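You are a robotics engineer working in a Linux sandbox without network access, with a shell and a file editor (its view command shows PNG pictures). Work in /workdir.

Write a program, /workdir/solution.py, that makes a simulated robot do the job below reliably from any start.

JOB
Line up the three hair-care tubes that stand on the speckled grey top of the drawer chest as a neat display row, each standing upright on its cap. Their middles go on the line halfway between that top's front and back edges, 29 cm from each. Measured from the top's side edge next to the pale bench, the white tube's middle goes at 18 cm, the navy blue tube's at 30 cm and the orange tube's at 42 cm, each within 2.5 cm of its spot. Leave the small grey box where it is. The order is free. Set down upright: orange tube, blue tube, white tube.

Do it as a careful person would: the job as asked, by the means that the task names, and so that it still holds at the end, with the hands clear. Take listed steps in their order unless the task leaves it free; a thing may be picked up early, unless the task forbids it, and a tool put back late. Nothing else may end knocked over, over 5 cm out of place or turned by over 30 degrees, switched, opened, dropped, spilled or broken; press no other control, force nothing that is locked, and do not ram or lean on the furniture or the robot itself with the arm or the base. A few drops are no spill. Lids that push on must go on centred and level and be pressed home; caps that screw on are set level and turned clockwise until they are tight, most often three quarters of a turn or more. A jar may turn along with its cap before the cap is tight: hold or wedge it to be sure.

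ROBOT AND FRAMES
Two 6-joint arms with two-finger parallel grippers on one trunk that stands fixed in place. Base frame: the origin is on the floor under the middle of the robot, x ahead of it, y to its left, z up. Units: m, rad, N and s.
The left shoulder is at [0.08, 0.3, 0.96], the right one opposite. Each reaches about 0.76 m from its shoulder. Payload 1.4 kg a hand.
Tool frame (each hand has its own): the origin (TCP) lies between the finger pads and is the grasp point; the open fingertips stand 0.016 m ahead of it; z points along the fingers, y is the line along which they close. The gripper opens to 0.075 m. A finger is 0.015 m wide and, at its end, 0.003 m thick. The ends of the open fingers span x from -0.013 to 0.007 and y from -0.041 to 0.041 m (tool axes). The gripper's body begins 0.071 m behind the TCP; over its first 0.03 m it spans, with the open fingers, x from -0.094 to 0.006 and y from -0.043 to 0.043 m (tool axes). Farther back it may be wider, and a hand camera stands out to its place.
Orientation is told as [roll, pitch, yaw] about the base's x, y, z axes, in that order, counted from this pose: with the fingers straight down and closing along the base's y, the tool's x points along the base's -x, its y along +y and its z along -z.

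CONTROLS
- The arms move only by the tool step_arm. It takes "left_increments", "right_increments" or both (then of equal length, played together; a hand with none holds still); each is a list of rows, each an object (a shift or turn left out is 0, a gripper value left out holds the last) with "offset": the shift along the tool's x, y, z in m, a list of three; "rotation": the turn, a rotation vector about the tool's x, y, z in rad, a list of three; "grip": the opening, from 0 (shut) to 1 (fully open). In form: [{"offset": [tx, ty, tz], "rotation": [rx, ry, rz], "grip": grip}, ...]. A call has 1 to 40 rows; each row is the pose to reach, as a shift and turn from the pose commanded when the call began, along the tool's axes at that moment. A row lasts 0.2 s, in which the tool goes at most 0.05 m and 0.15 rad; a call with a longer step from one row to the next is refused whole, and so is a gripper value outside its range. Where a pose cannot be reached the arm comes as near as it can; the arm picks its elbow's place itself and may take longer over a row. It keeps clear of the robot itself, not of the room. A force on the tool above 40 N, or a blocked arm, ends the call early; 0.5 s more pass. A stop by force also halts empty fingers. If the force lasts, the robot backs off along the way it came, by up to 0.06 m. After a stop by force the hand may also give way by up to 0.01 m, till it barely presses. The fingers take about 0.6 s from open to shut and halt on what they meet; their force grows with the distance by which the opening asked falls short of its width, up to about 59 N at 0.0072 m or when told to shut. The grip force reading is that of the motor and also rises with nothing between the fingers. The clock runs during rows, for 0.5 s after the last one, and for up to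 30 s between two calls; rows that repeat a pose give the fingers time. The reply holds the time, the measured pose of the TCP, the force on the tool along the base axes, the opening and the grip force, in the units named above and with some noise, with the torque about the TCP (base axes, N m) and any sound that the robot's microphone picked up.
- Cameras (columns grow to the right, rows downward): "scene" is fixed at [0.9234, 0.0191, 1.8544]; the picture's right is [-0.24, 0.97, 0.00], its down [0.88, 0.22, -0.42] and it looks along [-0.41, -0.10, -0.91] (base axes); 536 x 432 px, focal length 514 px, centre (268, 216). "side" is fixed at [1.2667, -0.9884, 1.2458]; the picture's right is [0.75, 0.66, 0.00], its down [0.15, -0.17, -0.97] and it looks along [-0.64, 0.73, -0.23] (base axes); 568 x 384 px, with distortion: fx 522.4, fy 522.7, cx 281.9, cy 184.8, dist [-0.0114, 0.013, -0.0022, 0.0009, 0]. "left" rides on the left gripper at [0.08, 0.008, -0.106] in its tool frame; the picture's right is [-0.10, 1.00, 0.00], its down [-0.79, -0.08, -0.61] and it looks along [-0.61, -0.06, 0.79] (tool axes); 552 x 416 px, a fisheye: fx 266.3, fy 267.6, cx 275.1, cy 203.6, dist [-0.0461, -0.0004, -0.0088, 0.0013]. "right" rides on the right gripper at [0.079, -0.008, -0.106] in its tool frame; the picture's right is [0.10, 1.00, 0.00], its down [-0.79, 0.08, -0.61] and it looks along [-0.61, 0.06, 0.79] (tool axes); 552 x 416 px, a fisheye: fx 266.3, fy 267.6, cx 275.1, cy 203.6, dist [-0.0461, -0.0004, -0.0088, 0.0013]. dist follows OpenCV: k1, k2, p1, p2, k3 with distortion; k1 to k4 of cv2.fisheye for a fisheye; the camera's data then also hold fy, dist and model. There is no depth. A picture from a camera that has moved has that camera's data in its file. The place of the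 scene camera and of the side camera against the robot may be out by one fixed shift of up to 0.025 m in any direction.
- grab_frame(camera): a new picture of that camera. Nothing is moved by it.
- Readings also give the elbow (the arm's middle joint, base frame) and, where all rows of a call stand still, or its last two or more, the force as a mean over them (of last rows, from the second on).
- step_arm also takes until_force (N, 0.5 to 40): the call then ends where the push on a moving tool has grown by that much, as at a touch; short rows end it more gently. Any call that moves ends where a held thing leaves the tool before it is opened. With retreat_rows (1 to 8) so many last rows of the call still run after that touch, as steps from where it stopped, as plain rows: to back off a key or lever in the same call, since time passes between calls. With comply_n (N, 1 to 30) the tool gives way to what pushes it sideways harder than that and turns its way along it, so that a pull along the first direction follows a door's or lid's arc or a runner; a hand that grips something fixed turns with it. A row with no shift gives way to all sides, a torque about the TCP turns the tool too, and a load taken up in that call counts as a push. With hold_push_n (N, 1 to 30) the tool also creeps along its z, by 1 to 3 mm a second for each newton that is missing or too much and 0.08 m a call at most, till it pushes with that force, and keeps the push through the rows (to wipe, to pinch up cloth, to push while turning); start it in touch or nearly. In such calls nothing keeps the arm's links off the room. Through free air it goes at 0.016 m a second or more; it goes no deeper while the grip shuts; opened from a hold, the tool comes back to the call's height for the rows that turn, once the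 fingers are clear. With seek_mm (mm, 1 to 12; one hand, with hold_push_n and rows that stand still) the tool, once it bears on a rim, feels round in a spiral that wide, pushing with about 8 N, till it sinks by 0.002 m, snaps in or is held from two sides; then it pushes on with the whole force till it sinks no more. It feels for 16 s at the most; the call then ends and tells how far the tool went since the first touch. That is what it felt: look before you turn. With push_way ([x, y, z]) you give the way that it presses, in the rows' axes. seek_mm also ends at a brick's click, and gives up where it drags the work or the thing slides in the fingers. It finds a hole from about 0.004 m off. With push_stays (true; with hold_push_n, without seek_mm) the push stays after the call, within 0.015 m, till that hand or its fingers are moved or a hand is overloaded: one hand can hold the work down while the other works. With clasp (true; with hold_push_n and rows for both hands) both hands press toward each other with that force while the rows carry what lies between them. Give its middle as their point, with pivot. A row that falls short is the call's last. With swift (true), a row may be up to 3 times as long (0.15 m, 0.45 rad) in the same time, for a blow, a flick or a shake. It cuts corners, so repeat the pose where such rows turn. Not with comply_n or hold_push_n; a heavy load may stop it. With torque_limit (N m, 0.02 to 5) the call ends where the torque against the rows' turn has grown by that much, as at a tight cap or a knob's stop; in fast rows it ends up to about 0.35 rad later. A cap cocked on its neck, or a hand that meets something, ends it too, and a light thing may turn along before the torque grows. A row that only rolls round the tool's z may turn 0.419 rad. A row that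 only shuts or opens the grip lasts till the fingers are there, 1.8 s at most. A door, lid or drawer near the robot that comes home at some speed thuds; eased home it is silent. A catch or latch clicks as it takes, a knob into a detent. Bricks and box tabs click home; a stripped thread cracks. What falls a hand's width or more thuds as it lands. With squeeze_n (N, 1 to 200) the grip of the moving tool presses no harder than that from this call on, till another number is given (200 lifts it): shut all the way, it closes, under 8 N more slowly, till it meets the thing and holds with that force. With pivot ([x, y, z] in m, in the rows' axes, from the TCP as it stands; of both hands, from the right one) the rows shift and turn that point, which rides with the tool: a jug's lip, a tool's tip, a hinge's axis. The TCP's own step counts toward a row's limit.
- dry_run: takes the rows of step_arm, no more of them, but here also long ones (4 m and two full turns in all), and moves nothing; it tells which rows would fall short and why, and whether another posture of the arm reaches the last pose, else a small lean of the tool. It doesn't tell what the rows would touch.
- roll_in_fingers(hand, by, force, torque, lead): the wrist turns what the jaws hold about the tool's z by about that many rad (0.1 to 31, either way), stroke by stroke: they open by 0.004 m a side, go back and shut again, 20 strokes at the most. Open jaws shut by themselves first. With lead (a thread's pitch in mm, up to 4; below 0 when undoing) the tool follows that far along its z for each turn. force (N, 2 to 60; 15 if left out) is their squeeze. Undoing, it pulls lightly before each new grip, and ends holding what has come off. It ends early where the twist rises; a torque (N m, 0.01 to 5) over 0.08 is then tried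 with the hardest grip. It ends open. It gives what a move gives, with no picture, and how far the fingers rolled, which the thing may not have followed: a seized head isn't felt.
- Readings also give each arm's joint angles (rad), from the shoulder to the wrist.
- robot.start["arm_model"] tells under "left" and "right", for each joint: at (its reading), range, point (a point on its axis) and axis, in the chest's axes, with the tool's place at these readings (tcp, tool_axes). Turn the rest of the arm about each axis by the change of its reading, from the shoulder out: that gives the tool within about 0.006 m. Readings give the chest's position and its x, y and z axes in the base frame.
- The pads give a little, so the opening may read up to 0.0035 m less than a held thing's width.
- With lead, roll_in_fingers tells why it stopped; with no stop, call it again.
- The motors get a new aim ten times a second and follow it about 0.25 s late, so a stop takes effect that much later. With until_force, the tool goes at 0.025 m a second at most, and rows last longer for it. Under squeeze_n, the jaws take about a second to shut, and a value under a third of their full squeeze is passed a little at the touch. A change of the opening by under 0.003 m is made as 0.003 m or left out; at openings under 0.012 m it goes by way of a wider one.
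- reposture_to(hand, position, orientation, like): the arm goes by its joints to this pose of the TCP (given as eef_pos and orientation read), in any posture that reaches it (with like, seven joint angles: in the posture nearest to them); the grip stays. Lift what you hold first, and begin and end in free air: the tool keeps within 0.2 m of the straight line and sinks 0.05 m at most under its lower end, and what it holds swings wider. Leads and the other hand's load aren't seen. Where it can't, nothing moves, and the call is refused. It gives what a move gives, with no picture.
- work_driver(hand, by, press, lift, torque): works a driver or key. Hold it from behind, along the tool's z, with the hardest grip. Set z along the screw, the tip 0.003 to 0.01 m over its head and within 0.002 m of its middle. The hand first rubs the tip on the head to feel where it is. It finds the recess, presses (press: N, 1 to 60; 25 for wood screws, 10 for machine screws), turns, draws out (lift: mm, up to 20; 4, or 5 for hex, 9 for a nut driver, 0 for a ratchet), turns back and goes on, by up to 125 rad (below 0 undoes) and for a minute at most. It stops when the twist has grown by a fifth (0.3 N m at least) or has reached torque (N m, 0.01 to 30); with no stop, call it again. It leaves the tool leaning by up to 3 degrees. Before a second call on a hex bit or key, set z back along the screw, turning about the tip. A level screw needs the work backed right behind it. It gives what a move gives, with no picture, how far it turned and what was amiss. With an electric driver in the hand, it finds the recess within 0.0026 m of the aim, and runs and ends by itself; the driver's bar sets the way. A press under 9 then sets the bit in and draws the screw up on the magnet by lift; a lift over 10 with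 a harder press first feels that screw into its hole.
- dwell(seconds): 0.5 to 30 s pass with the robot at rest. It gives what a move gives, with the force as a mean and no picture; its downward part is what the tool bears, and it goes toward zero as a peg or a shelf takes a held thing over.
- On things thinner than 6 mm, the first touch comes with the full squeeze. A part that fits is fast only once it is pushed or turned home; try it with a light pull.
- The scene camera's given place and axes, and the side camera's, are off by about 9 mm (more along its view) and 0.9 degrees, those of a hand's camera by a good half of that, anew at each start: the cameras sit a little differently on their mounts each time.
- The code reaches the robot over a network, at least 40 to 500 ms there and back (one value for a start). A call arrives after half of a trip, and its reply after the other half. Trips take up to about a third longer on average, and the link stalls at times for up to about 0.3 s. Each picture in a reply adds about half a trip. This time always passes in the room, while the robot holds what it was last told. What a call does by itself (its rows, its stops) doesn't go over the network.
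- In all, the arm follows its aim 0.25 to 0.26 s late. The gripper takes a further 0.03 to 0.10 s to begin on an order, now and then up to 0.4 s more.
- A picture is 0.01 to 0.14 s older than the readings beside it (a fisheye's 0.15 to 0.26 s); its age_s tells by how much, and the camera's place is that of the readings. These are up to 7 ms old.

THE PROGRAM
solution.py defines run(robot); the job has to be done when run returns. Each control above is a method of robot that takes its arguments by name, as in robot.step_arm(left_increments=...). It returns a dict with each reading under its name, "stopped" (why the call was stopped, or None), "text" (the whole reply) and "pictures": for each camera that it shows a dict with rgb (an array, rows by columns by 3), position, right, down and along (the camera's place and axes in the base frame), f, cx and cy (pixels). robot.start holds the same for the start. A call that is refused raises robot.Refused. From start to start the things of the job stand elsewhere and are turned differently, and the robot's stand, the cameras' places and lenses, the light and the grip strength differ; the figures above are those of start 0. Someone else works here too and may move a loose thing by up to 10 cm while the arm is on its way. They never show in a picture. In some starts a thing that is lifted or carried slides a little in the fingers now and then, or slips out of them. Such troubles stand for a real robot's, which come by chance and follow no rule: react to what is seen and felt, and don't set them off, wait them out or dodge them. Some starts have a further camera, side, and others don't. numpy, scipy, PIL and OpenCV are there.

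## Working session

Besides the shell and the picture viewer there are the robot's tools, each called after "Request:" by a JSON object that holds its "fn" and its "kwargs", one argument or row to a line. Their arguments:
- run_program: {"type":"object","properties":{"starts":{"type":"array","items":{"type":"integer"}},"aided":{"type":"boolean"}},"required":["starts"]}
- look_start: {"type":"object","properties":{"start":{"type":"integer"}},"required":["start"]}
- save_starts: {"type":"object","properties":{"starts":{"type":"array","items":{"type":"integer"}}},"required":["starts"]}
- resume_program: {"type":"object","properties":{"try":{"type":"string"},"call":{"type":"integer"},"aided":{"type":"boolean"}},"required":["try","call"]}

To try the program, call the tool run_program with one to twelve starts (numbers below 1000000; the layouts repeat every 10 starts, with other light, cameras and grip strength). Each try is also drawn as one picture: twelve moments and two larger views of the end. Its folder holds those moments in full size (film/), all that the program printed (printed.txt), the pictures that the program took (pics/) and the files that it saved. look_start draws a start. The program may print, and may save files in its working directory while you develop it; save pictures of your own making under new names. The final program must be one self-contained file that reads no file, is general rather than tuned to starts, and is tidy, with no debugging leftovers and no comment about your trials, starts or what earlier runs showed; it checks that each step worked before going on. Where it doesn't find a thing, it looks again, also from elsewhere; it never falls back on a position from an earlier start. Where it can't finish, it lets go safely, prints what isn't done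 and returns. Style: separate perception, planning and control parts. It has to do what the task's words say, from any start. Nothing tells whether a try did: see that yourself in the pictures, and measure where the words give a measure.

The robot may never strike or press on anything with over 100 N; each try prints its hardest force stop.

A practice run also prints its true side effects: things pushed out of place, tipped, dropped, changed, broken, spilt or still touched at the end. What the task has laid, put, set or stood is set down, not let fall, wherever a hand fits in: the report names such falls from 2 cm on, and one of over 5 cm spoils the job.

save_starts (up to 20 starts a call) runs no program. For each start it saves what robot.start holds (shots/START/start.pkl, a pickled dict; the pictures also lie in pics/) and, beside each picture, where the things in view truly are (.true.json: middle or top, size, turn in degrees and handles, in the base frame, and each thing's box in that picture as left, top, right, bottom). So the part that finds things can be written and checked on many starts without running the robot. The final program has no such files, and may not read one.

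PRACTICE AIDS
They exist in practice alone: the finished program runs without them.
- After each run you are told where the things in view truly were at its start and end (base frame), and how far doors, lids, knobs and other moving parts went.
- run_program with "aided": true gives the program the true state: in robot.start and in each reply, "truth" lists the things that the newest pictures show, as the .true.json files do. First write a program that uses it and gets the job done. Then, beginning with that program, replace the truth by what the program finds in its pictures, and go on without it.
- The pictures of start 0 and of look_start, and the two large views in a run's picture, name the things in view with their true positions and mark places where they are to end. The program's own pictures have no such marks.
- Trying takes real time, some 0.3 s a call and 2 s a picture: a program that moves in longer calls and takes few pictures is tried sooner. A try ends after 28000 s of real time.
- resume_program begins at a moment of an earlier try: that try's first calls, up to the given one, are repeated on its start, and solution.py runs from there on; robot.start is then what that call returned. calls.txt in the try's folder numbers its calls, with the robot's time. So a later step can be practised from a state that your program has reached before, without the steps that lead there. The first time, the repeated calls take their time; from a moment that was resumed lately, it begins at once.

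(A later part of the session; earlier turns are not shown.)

Request:
{"fn": "run_program", "kwargs": {
  "starts": [21,22,23,24,25,26,27,28,29],
  "aided": true
}}

```text
start 21: the program ran to its end; ended at 695 s after 424 calls; force stops 0; side effects: navy tube tipped; navy tube was dropped, not set down; navy hair mask tube was let fall 10 cm into its place; picture: runs/025_start21/film.png
truly, at the start (base frame, m): orange conditioner tube middle [0.5, -0.094, 0.969], turned 110.0 degrees; supply chest worktop top [0.62, -0.03, 0.87], turned 90.0 degrees; navy hair mask tube middle [0.52, 0.036, 0.974], turned 60.0 degrees; white scalp cream tube middle [0.51, -0.234, 0.959], turned 130.0 degrees; scalp cream flip lid middle [0.51, -0.234, 0.873], turned to -0.0 degrees (shut 0.0, open 150.0); conditioner flip lid middle [0.5, -0.094, 0.873], turned to -0.0 degrees (shut 0.0, open 150.0); hair mask flip lid middle [0.52, 0.036, 0.873], turned to -0.0 degrees (shut 0.0, open 150.0)
truly, at the end (base frame, m): orange conditioner tube middle [0.616, -0.148, 0.969], turned 85.0 degrees; supply chest worktop top [0.62, -0.03, 0.87], turned 90.0 degrees; navy hair mask tube middle [0.684, -0.095, 0.887], turned 65.0 degrees; white scalp cream tube middle [0.616, 0.095, 0.959], turned 141.0 degrees
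truly, parts that move: scalp cream flip lid turns from 0 (shut) to 150 (open) degrees: -0 at the start, -0 to -0 on the way, -0 at the end; conditioner flip lid turns from 0 (shut) to 150 (open) degrees: -0 at the start, -0 to -0 on the way, -0 at the end; hair mask flip lid turns from 0 (shut) to 150 (open) degrees: -0 at the start, -0 to -0 on the way, -0 at the end; top supply chest drawer slides from 0 (shut) to 445 (open) mm: 0 at the start, 0 to 0 on the way, 0 at the end; second supply chest drawer slides from 0 (shut) to 445 (open) mm: 0 at the start, 0 to 0 on the way, 0 at the end
('topple_0', 6)
Setback: the left hand was stopped: made up by the harness.
Not done: the navy tube is not standing.

start 22: the program ran to its end; ended at 138 s after 72 calls; force stops 0; side effects: orange tube tipped; orange tube was dropped, not set down; orange conditioner tube was let fall 7 cm into its place; picture: runs/025_start22/film.png
truly, at the start (base frame, m): orange conditioner tube middle [0.55, 0.134, 0.969], turned 110.0 degrees; supply chest worktop top [0.67, 0.02, 0.87], turned 90.0 degrees; navy hair mask tube middle [0.57, 0.264, 0.974], turned 60.0 degrees; white scalp cream tube middle [0.56, -0.006, 0.959], turned 130.0 degrees; hair mask flip lid middle [0.57, 0.264, 0.873], turned to -0.0 degrees (shut 0.0, open 150.0); conditioner flip lid middle [0.55, 0.134, 0.873], turned to -0.0 degrees (shut 0.0, open 150.0); scalp cream flip lid middle [0.56, -0.006, 0.873], turned to -0.0 degrees (shut 0.0, open 150.0)
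truly, at the end (base frame, m): orange conditioner tube middle [0.589, 0.022, 0.887], turned -139.0 degrees; supply chest worktop top [0.67, 0.02, 0.87], turned 90.0 degrees; navy hair mask tube middle [0.673, 0.025, 0.974], turned 20.0 degrees; white scalp cream tube middle [0.551, -0.011, 0.959], turned 128.0 degrees; conditioner flip lid middle [0.525, 0.092, 0.899], turned to 0.0 degrees (shut 0.0, open 150.0)
truly, parts that move: hair mask flip lid turns from 0 (shut) to 150 (open) degrees: -0 at the start, -0 to -0 on the way, -0 at the end; conditioner flip lid turns from 0 (shut) to 150 (open) degrees: -0 at the start, -0 to -0 on the way, 0 at the end; scalp cream flip lid turns from 0 (shut) to 150 (open) degrees: -0 at the start, -0 to -0 on the way, -0 at the end; top supply chest drawer slides from 0 (shut) to 445 (open) mm: 0 at the start, 0 to 0 on the way, 0 at the end; second supply chest drawer slides from 0 (shut) to 445 (open) mm: 0 at the start, 0 to 0 on the way, 0 at the end
('topple_-90', 1)
Setback: the left hand was stopped: made up by the harness.
Not done: the orange tube is not standing.
Not done: the white tube stands 192 mm from its spot.

start 23: the program ran to its end; ended at 455 s after 255 calls; force stops 0; side effects: none; picture: runs/025_start23/film.png
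truly, at the start (base frame, m): orange conditioner tube middle [0.431, -0.03, 0.969], turned 110.0 degrees; supply chest worktop top [0.62, -0.03, 0.87], turned 90.0 degrees; navy hair mask tube middle [0.451, 0.1, 0.974], turned 60.0 degrees; white scalp cream tube middle [0.441, -0.17, 0.959], turned 130.0 degrees; scalp cream flip lid middle [0.441, -0.17, 0.873], turned to -0.0 degrees (shut 0.0, open 150.0); hair mask flip lid middle [0.451, 0.1, 0.873], turned to -0.0 degrees (shut 0.0, open 150.0); conditioner flip lid middle [0.431, -0.03, 0.873], turned to -0.0 degrees (shut 0.0, open 150.0)
truly, at the end (base frame, m): orange conditioner tube middle [0.614, -0.153, 0.969], turned -165.0 degrees; supply chest worktop top [0.62, -0.03, 0.87], turned 90.0 degrees; navy hair mask tube middle [0.626, -0.029, 0.974], turned 53.0 degrees; white scalp cream tube middle [0.62, 0.092, 0.959], turned 157.0 degrees
truly, parts that move: scalp cream flip lid turns from 0 (shut) to 150 (open) degrees: -0 at the start, -0 to -0 on the way, -0 at the end; hair mask flip lid turns from 0 (shut) to 150 (open) degrees: -0 at the start, -0 to -0 on the way, -0 at the end; conditioner flip lid turns from 0 (shut) to 150 (open) degrees: -0 at the start, -0 to -0 on the way, -0 at the end; top supply chest drawer slides from 0 (shut) to 445 (open) mm: 0 at the start, 0 to 0 on the way, 0 at the end
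('topple_0', 1)
Setback: the left hand was stopped: made up by the harness.

start 24: the program ran to its end; ended at 753 s after 295 calls; force stops 0; side effects: navy tube tipped; navy tube on the floor; navy tube was dropped, not set down; navy hair mask tube was let fall 116 cm into its place; picture: runs/025_start24/film.png
truly, at the start (base frame, m): orange conditioner tube middle [0.5, -0.038, 0.969], turned 110.0 degrees; supply chest worktop top [0.62, 0.02, 0.87], turned 90.0 degrees; navy hair mask tube middle [0.52, 0.092, 0.974], turned 60.0 degrees; white scalp cream tube middle [0.51, -0.178, 0.959], turned 130.0 degrees; scalp cream flip lid middle [0.51, -0.178, 0.873], turned to -0.0 degrees (shut 0.0, open 150.0); hair mask flip lid middle [0.52, 0.092, 0.873], turned to -0.0 degrees (shut 0.0, open 150.0); conditioner flip lid middle [0.5, -0.038, 0.873], turned to -0.0 degrees (shut 0.0, open 150.0)
truly, at the end (base frame, m): orange conditioner tube middle [0.618, -0.103, 0.969], turned 95.0 degrees; supply chest worktop top [0.62, 0.02, 0.87], turned 90.0 degrees; navy hair mask tube middle [0.286, 0.317, 0.017], turned 172.0 degrees; white scalp cream tube middle [0.624, 0.152, 0.959], turned 162.0 degrees; scalp cream flip lid middle [0.624, 0.152, 0.873], turned to -0.0 degrees (shut 0.0, open 150.0)
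truly, parts that move: scalp cream flip lid turns from 0 (shut) to 150 (open) degrees: -0 at the start, -0 to -0 on the way, -0 at the end; hair mask flip lid turns from 0 (shut) to 150 (open) degrees: -0 at the start, -0 to -0 on the way, 0 at the end; conditioner flip lid turns from 0 (shut) to 150 (open) degrees: -0 at the start, -0 to -0 on the way, -0 at the end; top supply chest drawer slides from 0 (shut) to 445 (open) mm: 0 at the start, 0 to 0 on the way, 0 at the end; second supply chest drawer slides from 0 (shut) to 445 (open) mm: 0 at the start, 0 to 0 on the way, 0 at the end
('topple_180', 5)
Setback: the left hand was stopped: made up by the harness.
Setback: the navy tube is not in front of the left hand.
Not done: the navy tube stands 368 mm from its spot.

start 25: the program ran to its end; ended at 132 s after 75 calls; force stops 0; side effects: orange tube tipped; picture: runs/025_start25/film.png
truly, at the start (base frame, m): orange conditioner tube middle [0.432, 0.02, 0.969], turned 110.0 degrees; supply chest worktop top [0.62, 0.02, 0.87], turned 90.0 degrees; navy hair mask tube middle [0.452, 0.15, 0.974], turned 60.0 degrees; white scalp cream tube middle [0.442, -0.12, 0.959], turned 130.0 degrees; hair mask flip lid middle [0.452, 0.15, 0.873], turned to -0.0 degrees (shut 0.0, open 150.0); scalp cream flip lid middle [0.442, -0.12, 0.873], turned to -0.0 degrees (shut 0.0, open 150.0); conditioner flip lid middle [0.432, 0.02, 0.873], turned to -0.0 degrees (shut 0.0, open 150.0)
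truly, at the end (base frame, m): orange conditioner tube middle [0.604, 0.101, 0.887], turned -97.0 degrees; supply chest worktop top [0.62, 0.02, 0.87], turned 90.0 degrees; navy hair mask tube middle [0.621, 0.022, 0.974], turned 67.0 degrees; white scalp cream tube middle [0.442, -0.12, 0.959], turned 130.0 degrees; conditioner flip lid middle [0.51, 0.115, 0.899], turned to 0.0 degrees (shut 0.0, open 150.0); scalp cream flip lid middle [0.442, -0.12, 0.873], turned to -0.0 degrees (shut 0.0, open 150.0)
truly, parts that move: hair mask flip lid turns from 0 (shut) to 150 (open) degrees: -0 at the start, -0 to -0 on the way, -0 at the end; scalp cream flip lid turns from 0 (shut) to 150 (open) degrees: -0 at the start, -0 to -0 on the way, -0 at the end; conditioner flip lid turns from 0 (shut) to 150 (open) degrees: -0 at the start, -0 to -0 on the way, 0 at the end; top supply chest drawer slides from 0 (shut) to 445 (open) mm: 0 at the start, 0 to 0 on the way, 0 at the end
('topple_0', 1)
Setback: the left hand was stopped: made up by the harness.
Not done: the orange tube is not standing.
Not done: the white tube stands 317 mm from its spot.

start 26: the program ran to its end; ended at 2300 s after 521 calls; force stops 0; side effects: orange tube tipped; orange tube on the floor; orange tube was dropped, not set down; orange conditioner tube was let fall 89 cm into its place; picture: runs/025_start26/film.png
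truly, at the start (base frame, m): orange conditioner tube middle [0.455, -0.03, 0.969], turned 110.0 degrees; supply chest worktop top [0.67, -0.03, 0.87], turned 90.0 degrees; navy hair mask tube middle [0.475, 0.1, 0.974], turned 60.0 degrees; white scalp cream tube middle [0.465, -0.17, 0.959], turned 130.0 degrees; scalp cream flip lid middle [0.465, -0.17, 0.873], turned to -0.0 degrees (shut 0.0, open 150.0); hair mask flip lid middle [0.475, 0.1, 0.873], turned to -0.0 degrees (shut 0.0, open 150.0); conditioner flip lid middle [0.455, -0.03, 0.873], turned to -0.0 degrees (shut 0.0, open 150.0)
truly, at the end (base frame, m): orange conditioner tube middle [0.192, -0.377, 0.017], turned -75.0 degrees; supply chest worktop top [0.67, -0.03, 0.87], turned 90.0 degrees; navy hair mask tube middle [0.475, 0.1, 0.974], turned 60.0 degrees; white scalp cream tube middle [0.465, -0.17, 0.959], turned 130.0 degrees; scalp cream flip lid middle [0.465, -0.17, 0.873], turned to -0.0 degrees (shut 0.0, open 150.0); hair mask flip lid middle [0.475, 0.1, 0.873], turned to -0.0 degrees (shut 0.0, open 150.0)
truly, parts that move: scalp cream flip lid turns from 0 (shut) to 150 (open) degrees: -0 at the start, -0 to -0 on the way, -0 at the end; hair mask flip lid turns from 0 (shut) to 150 (open) degrees: -0 at the start, -0 to -0 on the way, -0 at the end; conditioner flip lid turns from 0 (shut) to 150 (open) degrees: -0 at the start, -0 to -0 on the way, 0 at the end; top supply chest drawer slides from 0 (shut) to 445 (open) mm: 0 at the start, 0 to 0 on the way, 0 at the end
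('topple_90', 1)
Setback: the right hand was stopped: made up by the harness.
Setback: the orange tube is not in front of the right hand.
Not done: the orange tube was not found.
Not done: the navy tube stands 236 mm from its spot.
Not done: the white tube stands 332 mm from its spot.

start 27: the program ran to its end; ended at 441 s after 188 calls; force stops 0; side effects: orange tube tipped; picture: runs/025_start27/film.png
truly, at the start (base frame, m): orange conditioner tube middle [0.5, 0.13, 0.969], turned 110.0 degrees; supply chest worktop top [0.62, 0.02, 0.87], turned 90.0 degrees; navy hair mask tube middle [0.52, 0.26, 0.974], turned 60.0 degrees; white scalp cream tube middle [0.51, -0.01, 0.959], turned 130.0 degrees; hair mask flip lid middle [0.52, 0.26, 0.873], turned to -0.0 degrees (shut 0.0, open 150.0); conditioner flip lid middle [0.5, 0.13, 0.873], turned to -0.0 degrees (shut 0.0, open 150.0); scalp cream flip lid middle [0.51, -0.01, 0.873], turned to -0.0 degrees (shut 0.0, open 150.0)
truly, at the end (base frame, m): orange conditioner tube middle [0.676, 0.164, 0.887], turned 130.0 degrees; supply chest worktop top [0.62, 0.02, 0.87], turned 90.0 degrees; navy hair mask tube middle [0.613, 0.023, 0.974], turned 56.0 degrees; white scalp cream tube middle [0.402, 0.231, 0.959], turned 142.0 degrees; scalp cream flip lid middle [0.402, 0.231, 0.873], turned to -0.0 degrees (shut 0.0, open 150.0); conditioner flip lid middle [0.602, 0.105, 0.898], turned to -0.0 degrees (shut 0.0, open 150.0)
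truly, parts that move: hair mask flip lid turns from 0 (shut) to 150 (open) degrees: -0 at the start, -0 to -0 on the way, -0 at the end; conditioner flip lid turns from 0 (shut) to 150 (open) degrees: -0 at the start, -0 to -0 on the way, -0 at the end; scalp cream flip lid turns from 0 (shut) to 150 (open) degrees: -0 at the start, -0 to -0 on the way, -0 at the end; top supply chest drawer slides from 0 (shut) to 445 (open) mm: 0 at the start, 0 to 0 on the way, 0 at the end; second supply chest drawer slides from 0 (shut) to 445 (open) mm: 0 at the start, 0 to 0 on the way, 0 at the end
('topple_0', 1)
Setback: the right hand was stopped: made up by the harness.
Setback: the fingers missed the orange tube.
Setback: the white tube is not where it was.
Not done: the orange tube is not standing.
Not done: the white tube stands 239 mm from its spot.

start 28: the program ran to its end; ended at 678 s after 329 calls; force stops 0; side effects: none; picture: runs/025_start28/film.png
truly, at the start (base frame, m): orange conditioner tube middle [0.5, -0.087, 0.969], turned 110.0 degrees; supply chest worktop top [0.62, 0.02, 0.87], turned 90.0 degrees; navy hair mask tube middle [0.52, 0.043, 0.974], turned 60.0 degrees; white scalp cream tube middle [0.51, -0.227, 0.959], turned 130.0 degrees; scalp cream flip lid middle [0.51, -0.227, 0.873], turned to -0.0 degrees (shut 0.0, open 150.0); conditioner flip lid middle [0.5, -0.087, 0.873], turned to -0.0 degrees (shut 0.0, open 150.0); hair mask flip lid middle [0.52, 0.043, 0.873], turned to -0.0 degrees (shut 0.0, open 150.0); top supply chest drawer middle [0.686, 0.02, 0.744], slid to 0.0 (shut 0.0, open 0.445)
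truly, at the end (base frame, m): orange conditioner tube middle [0.623, -0.101, 0.969], turned 94.0 degrees; supply chest worktop top [0.62, 0.02, 0.87], turned 90.0 degrees; navy hair mask tube middle [0.621, 0.022, 0.974], turned -67.0 degrees; white scalp cream tube middle [0.619, 0.138, 0.959], turned 159.0 degrees
truly, parts that move: scalp cream flip lid turns from 0 (shut) to 150 (open) degrees: -0 at the start, -0 to -0 on the way, -0 at the end; conditioner flip lid turns from 0 (shut) to 150 (open) degrees: -0 at the start, -0 to -0 on the way, -0 at the end; hair mask flip lid turns from 0 (shut) to 150 (open) degrees: -0 at the start, -0 to -0 on the way, -0 at the end; top supply chest drawer slides from 0 (shut) to 445 (open) mm: 0 at the start, 0 to 0 on the way, 0 at the end
('topple_-60', 4)
Setback: the left hand was stopped: made up by the harness.
Setback: the navy tube is not in front of the right hand.

start 29: the program ran to its end; ended at 339 s after 207 calls; force stops 0; side effects: none; picture: runs/025_start29/film.png
truly, at the start (base frame, m): orange conditioner tube middle [0.55, 0.012, 0.969], turned 110.0 degrees; supply chest worktop top [0.67, 0.07, 0.87], turned 90.0 degrees; navy hair mask tube middle [0.57, 0.142, 0.974], turned 60.0 degrees; white scalp cream tube middle [0.56, -0.128, 0.959], turned 130.0 degrees; scalp cream flip lid middle [0.56, -0.128, 0.873], turned to -0.0 degrees (shut 0.0, open 150.0); hair mask flip lid middle [0.57, 0.142, 0.873], turned to -0.0 degrees (shut 0.0, open 150.0); conditioner flip lid middle [0.55, 0.012, 0.873], turned to -0.0 degrees (shut 0.0, open 150.0)
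truly, at the end (base frame, m): orange conditioner tube middle [0.673, -0.057, 0.969], turned 98.0 degrees; supply chest worktop top [0.67, 0.07, 0.87], turned 90.0 degrees; navy hair mask tube middle [0.676, 0.067, 0.974], turned -76.0 degrees; white scalp cream tube middle [0.679, 0.188, 0.959], turned 138.0 degrees
truly, parts that move: scalp cream flip lid turns from 0 (shut) to 150 (open) degrees: -0 at the start, -0 to -0 on the way, -0 at the end; hair mask flip lid turns from 0 (shut) to 150 (open) degrees: -0 at the start, -0 to -0 on the way, -0 at the end; conditioner flip lid turns from 0 (shut) to 150 (open) degrees: -0 at the start, -0 to -0 on the way, -0 at the end; top supply chest drawer slides from 0 (shut) to 445 (open) mm: 0 at the start, 0 to 0 on the way, 0 at the end; second supply chest drawer slides from 0 (shut) to 445 (open) mm: 0 at the start, 0 to 0 on the way, 0 at the end
('topple_120', 5)
Setback: the left hand was stopped: made up by the harness.
```

```bash
cd /workdir; for s in 21 22 23 24 25 26 27 28 29; do echo "=== $s"; awk '/FAULT/{f=1} f' runs/025_start$s/trace.txt | awk '/FAULT/{getline; print; next} /saw/{saw=$0} /plan/{print saw; print} /Setback/{print}' | cut -c1-170 | head -${N:-22}; done
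```

```text
=== 21
 61   88.5 step_arm<bring<carry         l [0.553 0.013 1.011] [ -4 -50 -28] w74.7 f0 heard: thud | n [592, -49, 32, 98, -25]
## Setback: the left hand was stopped: made up by the harness.
   saw o[-1, -118] n[-31, -22]L w[-109, -205] g[171, -14] top[617, -29]
   plan orange tube right [[616, -147, 960, -24, 70], [442, -70, 960, -1, 70], [393, -220, 960, 0, 70]] 6.7
   saw o[-221, -190] n[-31, -22]L w[-110, -205] g[171, -14] top[620, -30]
   plan orange tube right [[399, -220, 960, 0, 70], [446, -71, 960, -1, 70], [621, -150, 960, -24, 70]] 5.2
   saw o[-6, -117] n[-31, -21]L w[-110, -205] g[171, -14] top[616, -32]
   plan orange tube right [[610, -149, 960, -24, 70], [441, -73, 960, -1, 70], [392, -223, 960, 0, 70]] 6.7
   saw o[-222, -192] n[-32, -22]L w[-110, -205] g[171, -14] top[623, -31]
   plan orange tube right [[401, -223, 960, 0, 70], [448, -72, 960, -2, 70], [624, -151, 960, -24, 70]] 5.2
   saw o[-2, -117] n[-31, -22]L w[-110, -205] g[171, -14] top[615, -31]
   plan orange tube right [[613, -148, 960, -24, 70], [440, -72, 960, -1, 70], [390, -222, 960, -8, 70]] 6.9
   saw o[-219, -191] n[-31, -22]L w[-110, -205] g[171, -14] top[621, -31]
   plan orange tube right [[401, -222, 960, 0, 70], [446, -71, 960, -1, 70], [621, -151, 960, -24, 70]] 5.2
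   saw o[-4, -116] n[-31, -22]L w[-110, -205] g[171, -13] top[617, -32]
   plan orange tube right [[613, -148, 960, -24, 70], [442, -73, 960, -1, 70], [393, -223, 960, 0, 70]] 6.8
   saw o[-223, -189] n[-31, -22]L w[-110, -205] g[171, -14] top[621, -31]
   plan orange tube right [[398, -220, 960, 0, 70], [446, -71, 960, -1, 70], [621, -151, 960, -24, 70]] 5.2
   saw o[-3, -115] n[-31, -22]L w[-110, -205] g[171, -14] top[621, -31]
   plan white tube right [[511, -236, 960, 16, 70], [496, -21, 960, 17, 70], [621, 89, 960, 24, 70]] 4.2
   saw o[-3, -115] n[-31, -22]L w[-5, 128] g[171, -14] top[621, -27]
   plan none
=== 22
 26   45.9 step_arm<bring<carry         l [0.541 0.096 0.966] [ 54 -61 -58] w74.8 f0 | o [549, 133, 11, 32, -93]
## Setback: the left hand was stopped: made up by the harness.
   saw o[-147, 75]L n[-100, 245] w[-118, -32] g[174, 164] top[667, 12]
   plan navy tube left [[567, 257, 960, -16, 70], [617, 135, 960, -49, 70], [667, 12, 960, -56, 70]] 34.7
   saw o[-147, 75]L n[5, 7] w[-118, -32] g[174, 164] top[675, 17]
   plan none
=== 23
 26   47.5 step_arm<bring<carry         l [ 0.462 -0.045  0.975] [ -6 -48  -2] w74.9 f0 | o [492, 63, 28, 96, -3]
## Setback: the left hand was stopped: made up by the harness.
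   saw o[-130, 94]L n[-170, 130] w[-181, -140] g[101, 47] top[615, -46]
   plan navy tube left [[445, 84, 960, -24, 70], [391, 16, 960, -25, 70], [540, -85, 960, -32, 70]] 5.1
   saw o[-130, 94]L n[-72, -41] w[-181, -140] g[101, 47] top[623, -39]
   plan orange tube right [[522, 53, 894, -3, 45], [450, 87, 894, 33, 45], [379, 121, 894, 70, 45]] 14.5
   saw o[-253, 150]L n[-72, -41] w[-181, -140] g[100, 47] top[623, -39]
   plan orange tube left [[398, 195, 894, 71, -27], [427, 186, 950, 54, 22], [456, 178, 960, 36, 70]] 4.0
   saw o[-234, 162] n[-72, -41] w[-181, -140] g[100, 47] top[623, -39]
   plan white tube right [[442, -179, 960, 8, 70], [398, -27, 960, 7, 70], [623, 81, 960, 16, 70]] 4.5
   saw o[-232, 155] n[-72, -41] w[1, 122] g[100, 47] top[624, -28]
   plan navy tube right [[552, -69, 960, 24, 70], [588, -48, 960, 25, 70], [624, -28, 960, 24, 70]] 3.3
   saw o[-232, 155] n[5, -1] w[1, 122] g[101, 47] top[628, -25]
   plan orange tube right [[395, 131, 960, 48, 70], [552, -114, 960, 37, 70], [627, -145, 960, 24, 70]] 4.3
   saw o[-5, -124] n[5, -1] w[1, 122] g[101, 47] top[617, -31]
   plan none
   saw o[-5, -124] n[5, -1] w[1, 122] g[101, 47] top[617, -31]
   plan none
=== 24
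 63   99.7 step_arm<bring<carry         l [0.486 0.102 0.998] [-175  -80  150] w75.0 f0 | n [522, 96, 11, 30, 160]
## Setback: the left hand was stopped: made up by the harness.
   saw o[-1, -122] n[-128, 69]L w[-109, -199] g[171, -9] top[621, 14]
   plan navy tube left [[433, 118, 894, -31, 15], [430, 128, 894, -65, 15], [427, 139, 894, -99, 15]] 3.4
   saw o[-1, -122] n[-202, 50]L w[-109, -199] g[171, -9] top[621, 14]
   plan navy tube left [[433, 152, 894, 81, -27], [433, 152, 950, 45, 22], [433, 152, 960, 9, 70]] 3.4
   saw o[-1, -122] n[-182, 139]? w[-109, -199] g[171, -9] top[621, 14]
   plan white tube right [[511, -185, 960, 16, 70], [546, 24, 960, 18, 70], [620, 134, 960, 40, 70]] 5.8
   saw o[-1, -122] n[-182, 139]? w[3, 133] g[171, -9] top[619, 23]
   plan navy tube left [[338, 216, 960, -56, 70], [478, 119, 960, -23, 70], [619, 23, 960, -16, 70]] 6.1
## Setback: the navy tube is not in front of the left hand.
   saw o[-1, -122] n[-280, 194]? w[3, 133] g[171, -9] top[619, 23]
   plan navy tube left [[349, 266, 960, 32, 70], [484, 144, 960, 12, 70], [619, 23, 960, -8, 70]] 6.7
## Setback: the navy tube is not in front of the left hand.
   saw o[-1, -122] n[-270, 244]? w[4, 133] g[172, -9] top[619, 23]
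   plan navy tube left [[354, 279, 960, 16, 70], [486, 151, 960, 13, 70], [619, 23, 960, -8, 70]] 6.5
## Setback: the navy tube is not in front of the left hand.
   saw o[-1, -122] n[-265, 257]? w[4, 133] g[172, -9] top[619, 23]
   plan navy tube left [[354, 282, 960, -24, 70], [443, 132, 960, -24, 70], [619, 23, 960, -16, 70]] 5.7
## Setback: the navy tube is not in front of the left hand.
   saw o[-1, -122] n[-264, 259]? w[4, 133] g[172, -9] top[619, 23]
   plan navy tube left [[353, 281, 960, -24, 70], [443, 132, 960, -24, 70], [619, 23, 960, -16, 70]] 6.2
=== 25
 26   43.2 step_arm<bring<carry         l [0.468 0.018 0.957] [  0 -46  -8] w74.8 f0 | o [507, 116, 28, 96, -8]
## Setback: the left hand was stopped: made up by the harness.
   saw o[-117, 95]L n[-171, 128] w[-178, -142] g[104, 51] top[625, 28]
   plan navy tube left [[454, 156, 960, -16, 70], [400, 38, 960, -6, 70], [625, 28, 960, -8, 70]] 5.4
   saw o[-117, 95]L n[-1, -1] w[-178, -142] g[104, 51] top[629, 26]
   plan none
=== 26
 25   50.9 step_arm<bring<carry         r [0.445 0.009 0.963] [-48 -61  69] w74.7 f0 | o [455, -28, 10, 28, 112]
## Setback: the right hand was stopped: made up by the harness.
   saw o[-212, -2]? n[-198, 129] w[-205, -142] g[74, 53] top[670, -25]
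   plan orange tube right [[458, -27, 960, 24, 70], [594, 84, 960, 68, 70], [596, -166, 960, 72, 70]] 11.8
## Setback: the orange tube is not in front of the right hand.
   saw o[-212, -2]? n[-198, 129] w[-205, -142] g[73, 53] top[670, -25]
   plan orange tube right [[458, -27, 960, 24, 70], [594, 84, 960, 68, 70], [596, -166, 960, 72, 70]] 11.8
## Setback: the orange tube is not in front of the right hand.
   saw o[-212, -2]? n[-198, 129] w[-205, -142] g[74, 52] top[670, -25]
   plan orange tube right [[458, -27, 960, 24, 70], [594, 84, 960, 68, 70], [596, -166, 960, 72, 70]] 11.8
## Setback: the orange tube is not in front of the right hand.
   saw o[-212, -2]? n[-198, 129] w[-205, -142] g[73, 53] top[670, -25]
   plan orange tube right [[458, -27, 960, 24, 70], [594, 84, 960, 68, 70], [596, -166, 960, 72, 70]] 11.7
## Setback: the orange tube is not in front of the right hand.
   saw o[-212, -2]? n[-198, 129] w[-205, -142] g[74, 53] top[670, -25]
   plan orange tube right [[458, -27, 960, 24, 70], [594, 84, 960, 68, 70], [596, -166, 960, 72, 70]] 11.8
## Setback: the orange tube is not in front of the right hand.
   saw o[-212, -2]? n[-198, 129] w[-205, -142] g[73, 53] top[670, -25]
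   plan orange tube right [[458, -27, 960, 24, 70], [594, 84, 960, 68, 70], [596, -166, 960, 72, 70]] 11.8
## Setback: the orange tube is not in front of the right hand.
   saw o[-212, -2]? n[-198, 129] w[-205, -142] g[74, 52] top[670, -25]
   plan orange tube right [[458, -27, 960, 24, 70], [594, 84, 960, 68, 70], [596, -166, 960, 72, 70]] 11.8
=== 27
 27   54.2 step_arm<bring<carry         r [0.533 0.139 0.97 ] [  1 -53  15] w56.4 f22 | o [502, 131, 6, 18]
## Setback: the right hand was stopped: made up by the harness.
   saw o[-46, 93]L n[-102, 242] w[-112, -29] g[169, 162] top[618, 18]
   plan white tube left [[506, -12, 960, -32, 70], [451, 109, 960, -26, 70], [396, 230, 960, -32, 70]] 5.4
   saw o[-47, 93]L n[-103, 242] w[-219, 212] g[169, 162] top[625, 18]
   plan orange tube left [[605, 124, 894, 26, 45], [489, 15, 894, -20, 45], [374, -95, 894, -66, 45]] 19.8
## Setback: the fingers missed the orange tube.
   saw o[-42, 95]L n[-102, 242] w[-219, 212] g[170, 162] top[625, 18]
   plan orange tube left [[609, 126, 894, 26, 45], [492, 16, 894, -20, 45], [374, -95, 894, -66, 45]] 43.2
## Setback: the fingers missed the orange tube.
   saw o[-24, 82]L n[-103, 242] w[-219, 212] g[170, 162] top[625, 18]
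   plan navy tube left [[523, 259, 960, -64, 70], [599, -122, 960, -54, 70], [625, 18, 960, -24, 70]] 10.4
## Setback: the white tube is not where it was.
   saw o[-24, 81]L n[-89, 179] w[-218, 213] g[170, 162] top[626, 17]
   plan navy tube right [[538, 196, 960, 64, 70], [501, 29, 960, 53, 70], [626, 17, 960, 40, 70]] 4.4
   saw o[-24, 82]L n[-11, 3] w[-218, 213] g[170, 162] top[624, 24]
   plan none
=== 28
 60   99.0 step_arm<bring<carry         l [0.534 0.009 0.946] [ 35 -51 -56] w75.0 f0 | o [623, -101, 0, 0] | n [462, 6, 30, 97, -82]
## Setback: the left hand was stopped: made up by the harness.
   saw o[7, -118] n[-159, -18]L w[-105, -249] g[174, -52] top[620, 19]
   plan white tube right [[515, -231, 960, 0, 70], [550, -223, 960, -7, 70], [544, 77, 960, 8, 70]] 30.9
   saw o[7, -118] n[-159, -18]L w[-73, 59] g[174, -52] top[618, 27]
   plan navy tube right [[463, -20, 894, 98, 45], [421, -73, 894, 104, 45], [378, -126, 894, 109, 45]] 3.5
## Setback: the navy tube is not in front of the right hand.
   saw o[7, -118] n[-159, -18]L w[-73, 59] g[174, -52] top[618, 27]
   plan navy tube right [[463, -20, 894, 98, 45], [421, -73, 894, 104, 45], [378, -126, 894, 109, 45]] 3.5
## Setback: the navy tube is not in front of the right hand.
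   saw o[7, -118] n[-159, -18]L w[-73, 59] g[174, -52] top[618, 27]
   plan navy tube right [[464, -20, 894, 98, 45], [421, -73, 894, 104, 45], [378, -126, 894, 109, 45]] 3.5
## Setback: the navy tube is not in front of the right hand.
   saw o[7, -118] n[-159, -18]L w[-73, 59] g[174, -52] top[618, 27]
   plan navy tube right [[463, -20, 894, 99, 45], [421, -73, 894, 104, 45], [378, -126, 894, 109, 45]] 3.5
## Setback: the navy tube is not in front of the right hand.
   saw o[7, -118] n[-159, -18]L w[-73, 59] g[174, -52] top[618, 27]
   plan navy tube right [[463, -20, 894, 98, 45], [420, -73, 894, 104, 45], [378, -126, 894, 109, 45]] 3.5
## Setback: the navy tube is not in front of the right hand.
   saw o[7, -118] n[-159, -18]L w[-73, 59] g[174, -52] top[618, 27]
   plan navy tube right [[464, -20, 894, 98, 45], [421, -73, 894, 104, 45], [378, -126, 894, 109, 45]] 3.5
   saw o[7, -118] n[-258, -120]L w[-73, 59] g[174, -52] top[618, 27]
=== 29
 64   90.2 step_arm<bring<carry         l [0.568 0.179 0.962] [-72 -67  52] w74.8 f0 | n [568, 143, 10, 29, 103]
## Setback: the left hand was stopped: made up by the harness.
   saw o[3, -124] n[-105, 114]L w[-111, -198] g[171, -8] top[675, 64]
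   plan navy tube left [[465, 236, 894, -29, 15], [457, 256, 894, -58, 15], [448, 275, 894, -86, 15]] 3.4
   saw o[3, -124] n[-207, 90]L w[-111, -198] g[171, -8] top[675, 64]
   plan navy tube left [[461, 244, 894, 94, -27], [490, 239, 950, 58, 22], [520, 235, 960, 23, 70]] 3.9
   saw o[3, -124] n[-148, 181] w[-111, -198] g[171, -8] top[675, 64]
   plan navy tube left [[527, 245, 960, -16, 70], [601, 155, 960, -15, 70], [675, 64, 960, -16, 70]] 3.7
   saw o[3, -124] n[7, 0] w[-111, -198] g[171, -8] top[673, 65]
   plan white tube left [[562, -133, 960, -32, 70], [598, 175, 960, -29, 70], [673, 185, 960, -24, 70]] 4.3
   saw o[4, -124] n[7, 0] w[10, 120] g[171, -7] top[670, 67]
   plan none
   saw o[3, -124] n[7, 0] w[10, 120] g[171, -8] top[670, 67]
   plan none
```

```bash
cd /workdir && awk '/FAULT/{f=1} f' runs/025_start24/trace.txt | awk '/\[433, 152, 894, 81/{f=1} f' | grep -v "grab<" | cut -c1-170 | head -52; echo; awk '/\[605, 124, 894/{f=1} f' runs/025_start27/trace.txt | cut -c1-170 | head -34; echo;  awk '/\[463, -20, 894/{f=1} f' runs/025_start28/trace.txt | cut -c1-170 | head -24
```

```text
   plan navy tube left [[433, 152, 894, 81, -27], [433, 152, 950, 45, 22], [433, 152, 960, 9, 70]] 3.4
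101  190.1 step_arm<travel<approach     l [0.438 0.187 1.174] [  1 -69  22] w74.6 f0
   saw o[-1, -122] n[-202, 50]L w[-109, -199] g[171, -9] top[621, 14]
103  193.1 step_arm<approach<make       l [0.433 0.188 1.006] [  1 -31  45] w74.6 f0
104  196.2 step_arm<approach<make       l [0.434 0.188 0.965] [ 0 27 81] w74.6 f0
   saw o[-1, -122] n[-202, 50]?L w[-109, -199] g[172, -9] top[621, 14]
   fit q0.97 foot[417, 76, 28] d[-1, 12, -1] yaw80 tilt97
   fit q0.74 foot[417, 76, 29] d[-1, 12, 0] yaw80 tilt98
   in hand [-25, -5, -78] lead[0, 0, 8, 0, 0, 0]
107  199.7 step_arm<take<make           l [0.433 0.187 0.936] [ 1 27 81] w74.6 f0
   fit q0.97 foot[416, 76, 29] d[-1, 1, 2] yaw80 tilt98
   in hand [-24, -4, -48] lead[2, 0, 7, 0, -5, 0]
109  201.6 step_arm<take<make           l [0.433 0.186 0.934] [ 1 27 81] w74.6 f0
110  203.1 step_arm<take<make           l [0.43  0.168 0.897] [ 0 27 80] w74.6 f0
   fit q0.96 foot[414, 73, 30] d[-2, -3, 2] yaw80 tilt98
   in hand [-8, -3, -9] lead[3, 0, 5, 0, -6, 0]
112  205.0 step_arm<take<make           l [0.429 0.164 0.895] [ 0 28 80] w74.6 f0
113  205.8 step_arm<settle<take         l [0.429 0.161 0.893] [ 0 28 80] w74.6 f0
114  207.5 step_arm<shut<take           l [0.429 0.16  0.892] [ 0 29 80] w57.0 f21
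   fit q0.97 foot[413, 73, 32] d[0, 1, 4] yaw80 tilt99
   in hand [-1, -1, -4] lead[4, -2, 3, -4, -7, -1]
116  210.3 step_arm<bring<carry         l [0.428 0.165 0.91 ] [-1 28 80] w56.5 f26 | n [410, 72, 28, 88, 78]
   saw o[-1, -122] n[-202, 50]?L w[-110, -199] g[172, -9] top[621, 14]
118  213.9 step_arm<bring<carry         l [0.431 0.167 0.945] [-1  4 63] w56.5 f26 | n [392, 99, 26, 64, 61]
   saw o[-1, -122] n[-226, 63]?L w[-110, -199] g[172, -9] top[621, 14]
120  217.6 step_arm<bring<carry         l [0.432 0.166 0.964] [  1 -19  45] w56.5 f26 | n [386, 134, 17, 42, 40]
   saw o[-1, -122] n[-233, 93]?L w[-110, -199] g[172, -9] top[621, 14]
122  221.2 step_arm<bring<carry         l [0.43  0.163 0.972] [  0 -43  26] w56.3 f25 | n [397, 157, 8, 24, 19]
   saw o[-1, -122] n[-216, 124]?L w[-109, -199] g[171, -9] top[621, 14]
124  224.8 step_arm<bring<carry         l [0.432 0.164 0.976] [  3 -67   6] w55.8 f22 | n [411, 169, 5, 13]
   fit q0.95 foot[408, 161, 18] d[-22, -4, 3] lean[16.8, 0.8]
   in hand [4, -2, -3] lead[8, 0, 19, 0, -60, 0]
126  227.2 step_arm<bring<carry         l [0.441 0.166 0.978] [  4 -76   4] w55.8 f22 | n [433, 172, 5, 7]
127  228.6 step_arm<let_go<clear        l [0.444 0.165 0.975] [ -1 -78  10] w55.7 f21 | n [436, 169, 2, 6]
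128  229.8 step_arm<let_go<clear        l [0.446 0.166 0.974] [ -4 -78  14] w55.5 f20
129  232.1 step_arm<open<let_go         l [0.446 0.167 0.975] [ -4 -79  14] w57.8 f1 | n [432, 168, 0, 1]
130  234.4 step_arm<clear<make          l [0.327 0.146 0.986] [  7 -77   2] w57.3 f13 | n [313, 153, 13, 4]
131  235.5 step_arm<clear<make          l [0.325 0.147 1.018] [  4 -73   5] w57.3 f13 | n [302, 152, 46, 6]
132  236.9 step_arm<travel<clear        l [0.317 0.15  1.159] [  2 -71   7] w57.3 f14 | n [289, 154, 189, 8]
133  238.0 step_arm<travel<clear        l [0.329 0.144 1.184] [ -1 -70  10] w57.3 f14 | n [299, 145, 215, 9]
134  239.7 step_arm<open<let_go         l [0.331 0.144 1.194] [ -6 -71  15] w75.0 f0 heard: thud, thud, thud | n [283, 315, -956, 0]
   saw o[-1, -122] n[-182, 139]? w[-109, -199] g[171, -9] top[621, 14]
136  253.2 step_arm<travel<rest         l [0.33  0.3   1.189] [ -6 -71   6] w75.0 f0 | n [286, 317, -957, 0]
   saw o[-1, -122] n[-182, 139]? w[-109, -199] g[171, -9] top[621, 14]
138  267.6 step_arm<travel<look         l [0.331 0.299 1.144] [  0 -47 -44] w75.0 f0
140  282.0 step_arm<travel<rest         l [0.33  0.301 1.19 ] [ -5 -71   5] w75.0 f0
141  284.2 step_arm<travel<look         r [ 0.33  -0.301  1.138] [  0 -45  47] w75.0 f0
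143  298.8 step_arm<travel<rest         r [ 0.33  -0.299  1.183] [  1 -70   0] w75.0 f0
   plan white tube right [[511, -185, 960, 16, 70], [546, 24, 960, 18, 70], [620, 134, 960, 40, 70]] 5.8
144  300.7 step_arm<travel<approach     r [ 0.405 -0.216  1.18 ] [  0 -69  15] w75.0 f0
   saw o[-1, -122] n[-182, 139]? w[-109, -199] g[172, -9] top[621, 14]
146  307.1 step_arm<approach<make       r [ 0.406 -0.216  1.045] [  0 -70  16] w75.0 f0

   plan orange tube left [[605, 124, 894, 26, 45], [489, 15, 894, -20, 45], [374, -95, 894, -66, 45]] 19.8
 74  171.6 step_arm<travel<approach     l [0.555 0.103 1.184] [ -1 -70  18] w75.1 f0
 75  171.6 grab<survey<check_unmoved    scene
   saw o[-46, 93]L n[-103, 242] w[-219, 212] g[169, 162] top[625, 18]
 76  174.7 step_arm<approach<make       l [0.556 0.101 1.007] [  0 -61  21] w75.1 f0
 77  176.0 step_arm<approach<make       l [0.556 0.099 0.958] [  0 -45  26] w75.1 f0
 78  176.0 grab<survey<check_unmoved    scene
   saw o[-47, 93]?L n[-102, 242] w[-219, 213] g[169, 162] top[625, 18]
 79  176.0 grab<close_up<sight          left
   fit q0.89 foot[573, 111, 31] d[-6, 0, 2] yaw26 tilt93
   fit q0.82 foot[572, 111, 30] d[-7, 0, 1] yaw25 tilt91
   in hand [111, 5, -62] lead[0, 0, 8, 0, 0, 0]
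 80  179.7 step_arm<take<make           l [0.568 0.106 0.937] [ -1 -48  26] w75.1 f0
 81  179.7 grab<close_up<sight          left
   fit q0.74 foot[556, 102, 32] d[-17, -9, -5] yaw27 tilt92
   in hand [78, 3, -38] lead[0, 0, 4, 0, 1, 0]
 82  182.3 step_arm<take<make           l [0.552 0.101 0.923] [  2 -49  25] w75.1 f0
 83  183.2 step_arm<settle<take         l [0.551 0.101 0.928] [  1 -50  27] w75.1 f0
 84  184.8 step_arm<take<make           l [0.58  0.115 0.911] [ -1 -51  29] w75.1 f0
 85  184.8 grab<close_up<sight          left
   fit q0.92 foot[543, 97, 55] d[-13, -5, 16] yaw25 tilt102
   in hand [48, -2, -4] lead[0, -1, 4, 1, -8, 6]
 86  187.6 step_arm<take<make           l [0.569 0.109 0.923] [  0 -41  25] w75.1 f0
 87  188.6 step_arm<settle<take         l [0.57  0.109 0.922] [ -1 -40  26] w75.1 f0
 88  189.6 step_arm<settle<take         l [0.569 0.109 0.917] [  0 -40  26] w75.1 f0
 89  193.9 step_arm<shut<take           l [0.57  0.109 0.916] [  0 -40  26] w0.0 f11 | o [582, 116, 28, 97, 26]
## Setback: the fingers missed the orange tube.
 90  196.1 step_arm<open<let_go         l [0.57  0.109 0.916] [  0 -40  26] w75.1 f0
 91  197.7 step_arm<clear<step          l [0.532 0.091 0.936] [  2 -48  26] w75.1 f0
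 92  199.0 step_arm<clear<step          l [0.532 0.09  0.983] [  1 -60  19] w75.1 f0
 93  201.1 step_arm<travel<clear        l [0.532 0.092 1.185] [ -2 -70  18] w75.1 f0
 94  201.1 grab<survey<look             scene
   saw o[-42, 95]L n[-102, 242] w[-219, 212] g[170, 162] top[625, 18]
 95  213.8 step_arm<travel<rest         l [0.331 0.302 1.185] [ -1 -71   1] w75.1 f0

   plan navy tube right [[463, -20, 894, 98, 45], [421, -73, 894, 104, 45], [378, -126, 894, 109, 45]] 3.5
108  218.5 step_arm<travel<approach     r [ 0.471 -0.075  1.184] [  0 -70  69] w74.8 f0
109  218.5 grab<survey<check_unmoved    scene
   saw o[7, -118] n[-159, -18]L w[-73, 59] g[174, -52] top[618, 27]
110  221.6 step_arm<approach<make       r [ 0.472 -0.074  1.008] [ -1 -60  81] w74.8 f0
111  223.3 step_arm<approach<make       r [ 0.47  -0.073  0.959] [  0 -45  98] w74.8 f0
112  223.3 grab<survey<check_unmoved    scene
   saw o[7, -118] n[-159, -18]?L w[-73, 59] g[174, -52] top[618, 27]
113  223.3 grab<close_up<sight          right
   fit q0.93 foot[462, 9, 30] d[3, 0, 1] yaw-82 tilt96
   fit q0.62 foot[462, 11, 30] d[3, 2, 1] yaw-82 tilt97
   in hand [-6, -2, -68] lead[0, 0, 8, 0, 0, 0]
114  227.0 step_arm<take<make           r [ 0.472 -0.051  0.942] [ -1 -45  99] w74.8 f0
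115  227.0 grab<close_up<sight          right
   fit q0.91 foot[462, 10, 31] d[0, 2, 0] yaw-82 tilt97
   in hand [-26, 3, -51] lead[0, 0, 2, 0, 7, 0]
116  229.1 step_arm<take<make           r [ 0.471 -0.051  0.938] [ -1 -45  99] w74.8 f0
117  230.1 step_arm<settle<take         r [ 0.47  -0.05   0.927] [  1 -45  97] w74.8 f0
118  231.6 step_arm<take<make           r [ 0.469 -0.019  0.899] [  0 -45  98] w74.8 f0
119  231.6 grab<close_up<sight          right
   fit q0.58 foot[462, 9, 32] d[0, -2, 1] yaw-82 tilt97
## Setback: the navy tube is not in front of the right hand.
120  234.4 step_arm<clear<step          r [ 0.47  -0.07   0.933] [  3 -43  96] w74.8 f0
121  236.2 step_arm<clear<step          r [ 0.475 -0.07   0.984] [  2 -59  79] w74.8 f0
```

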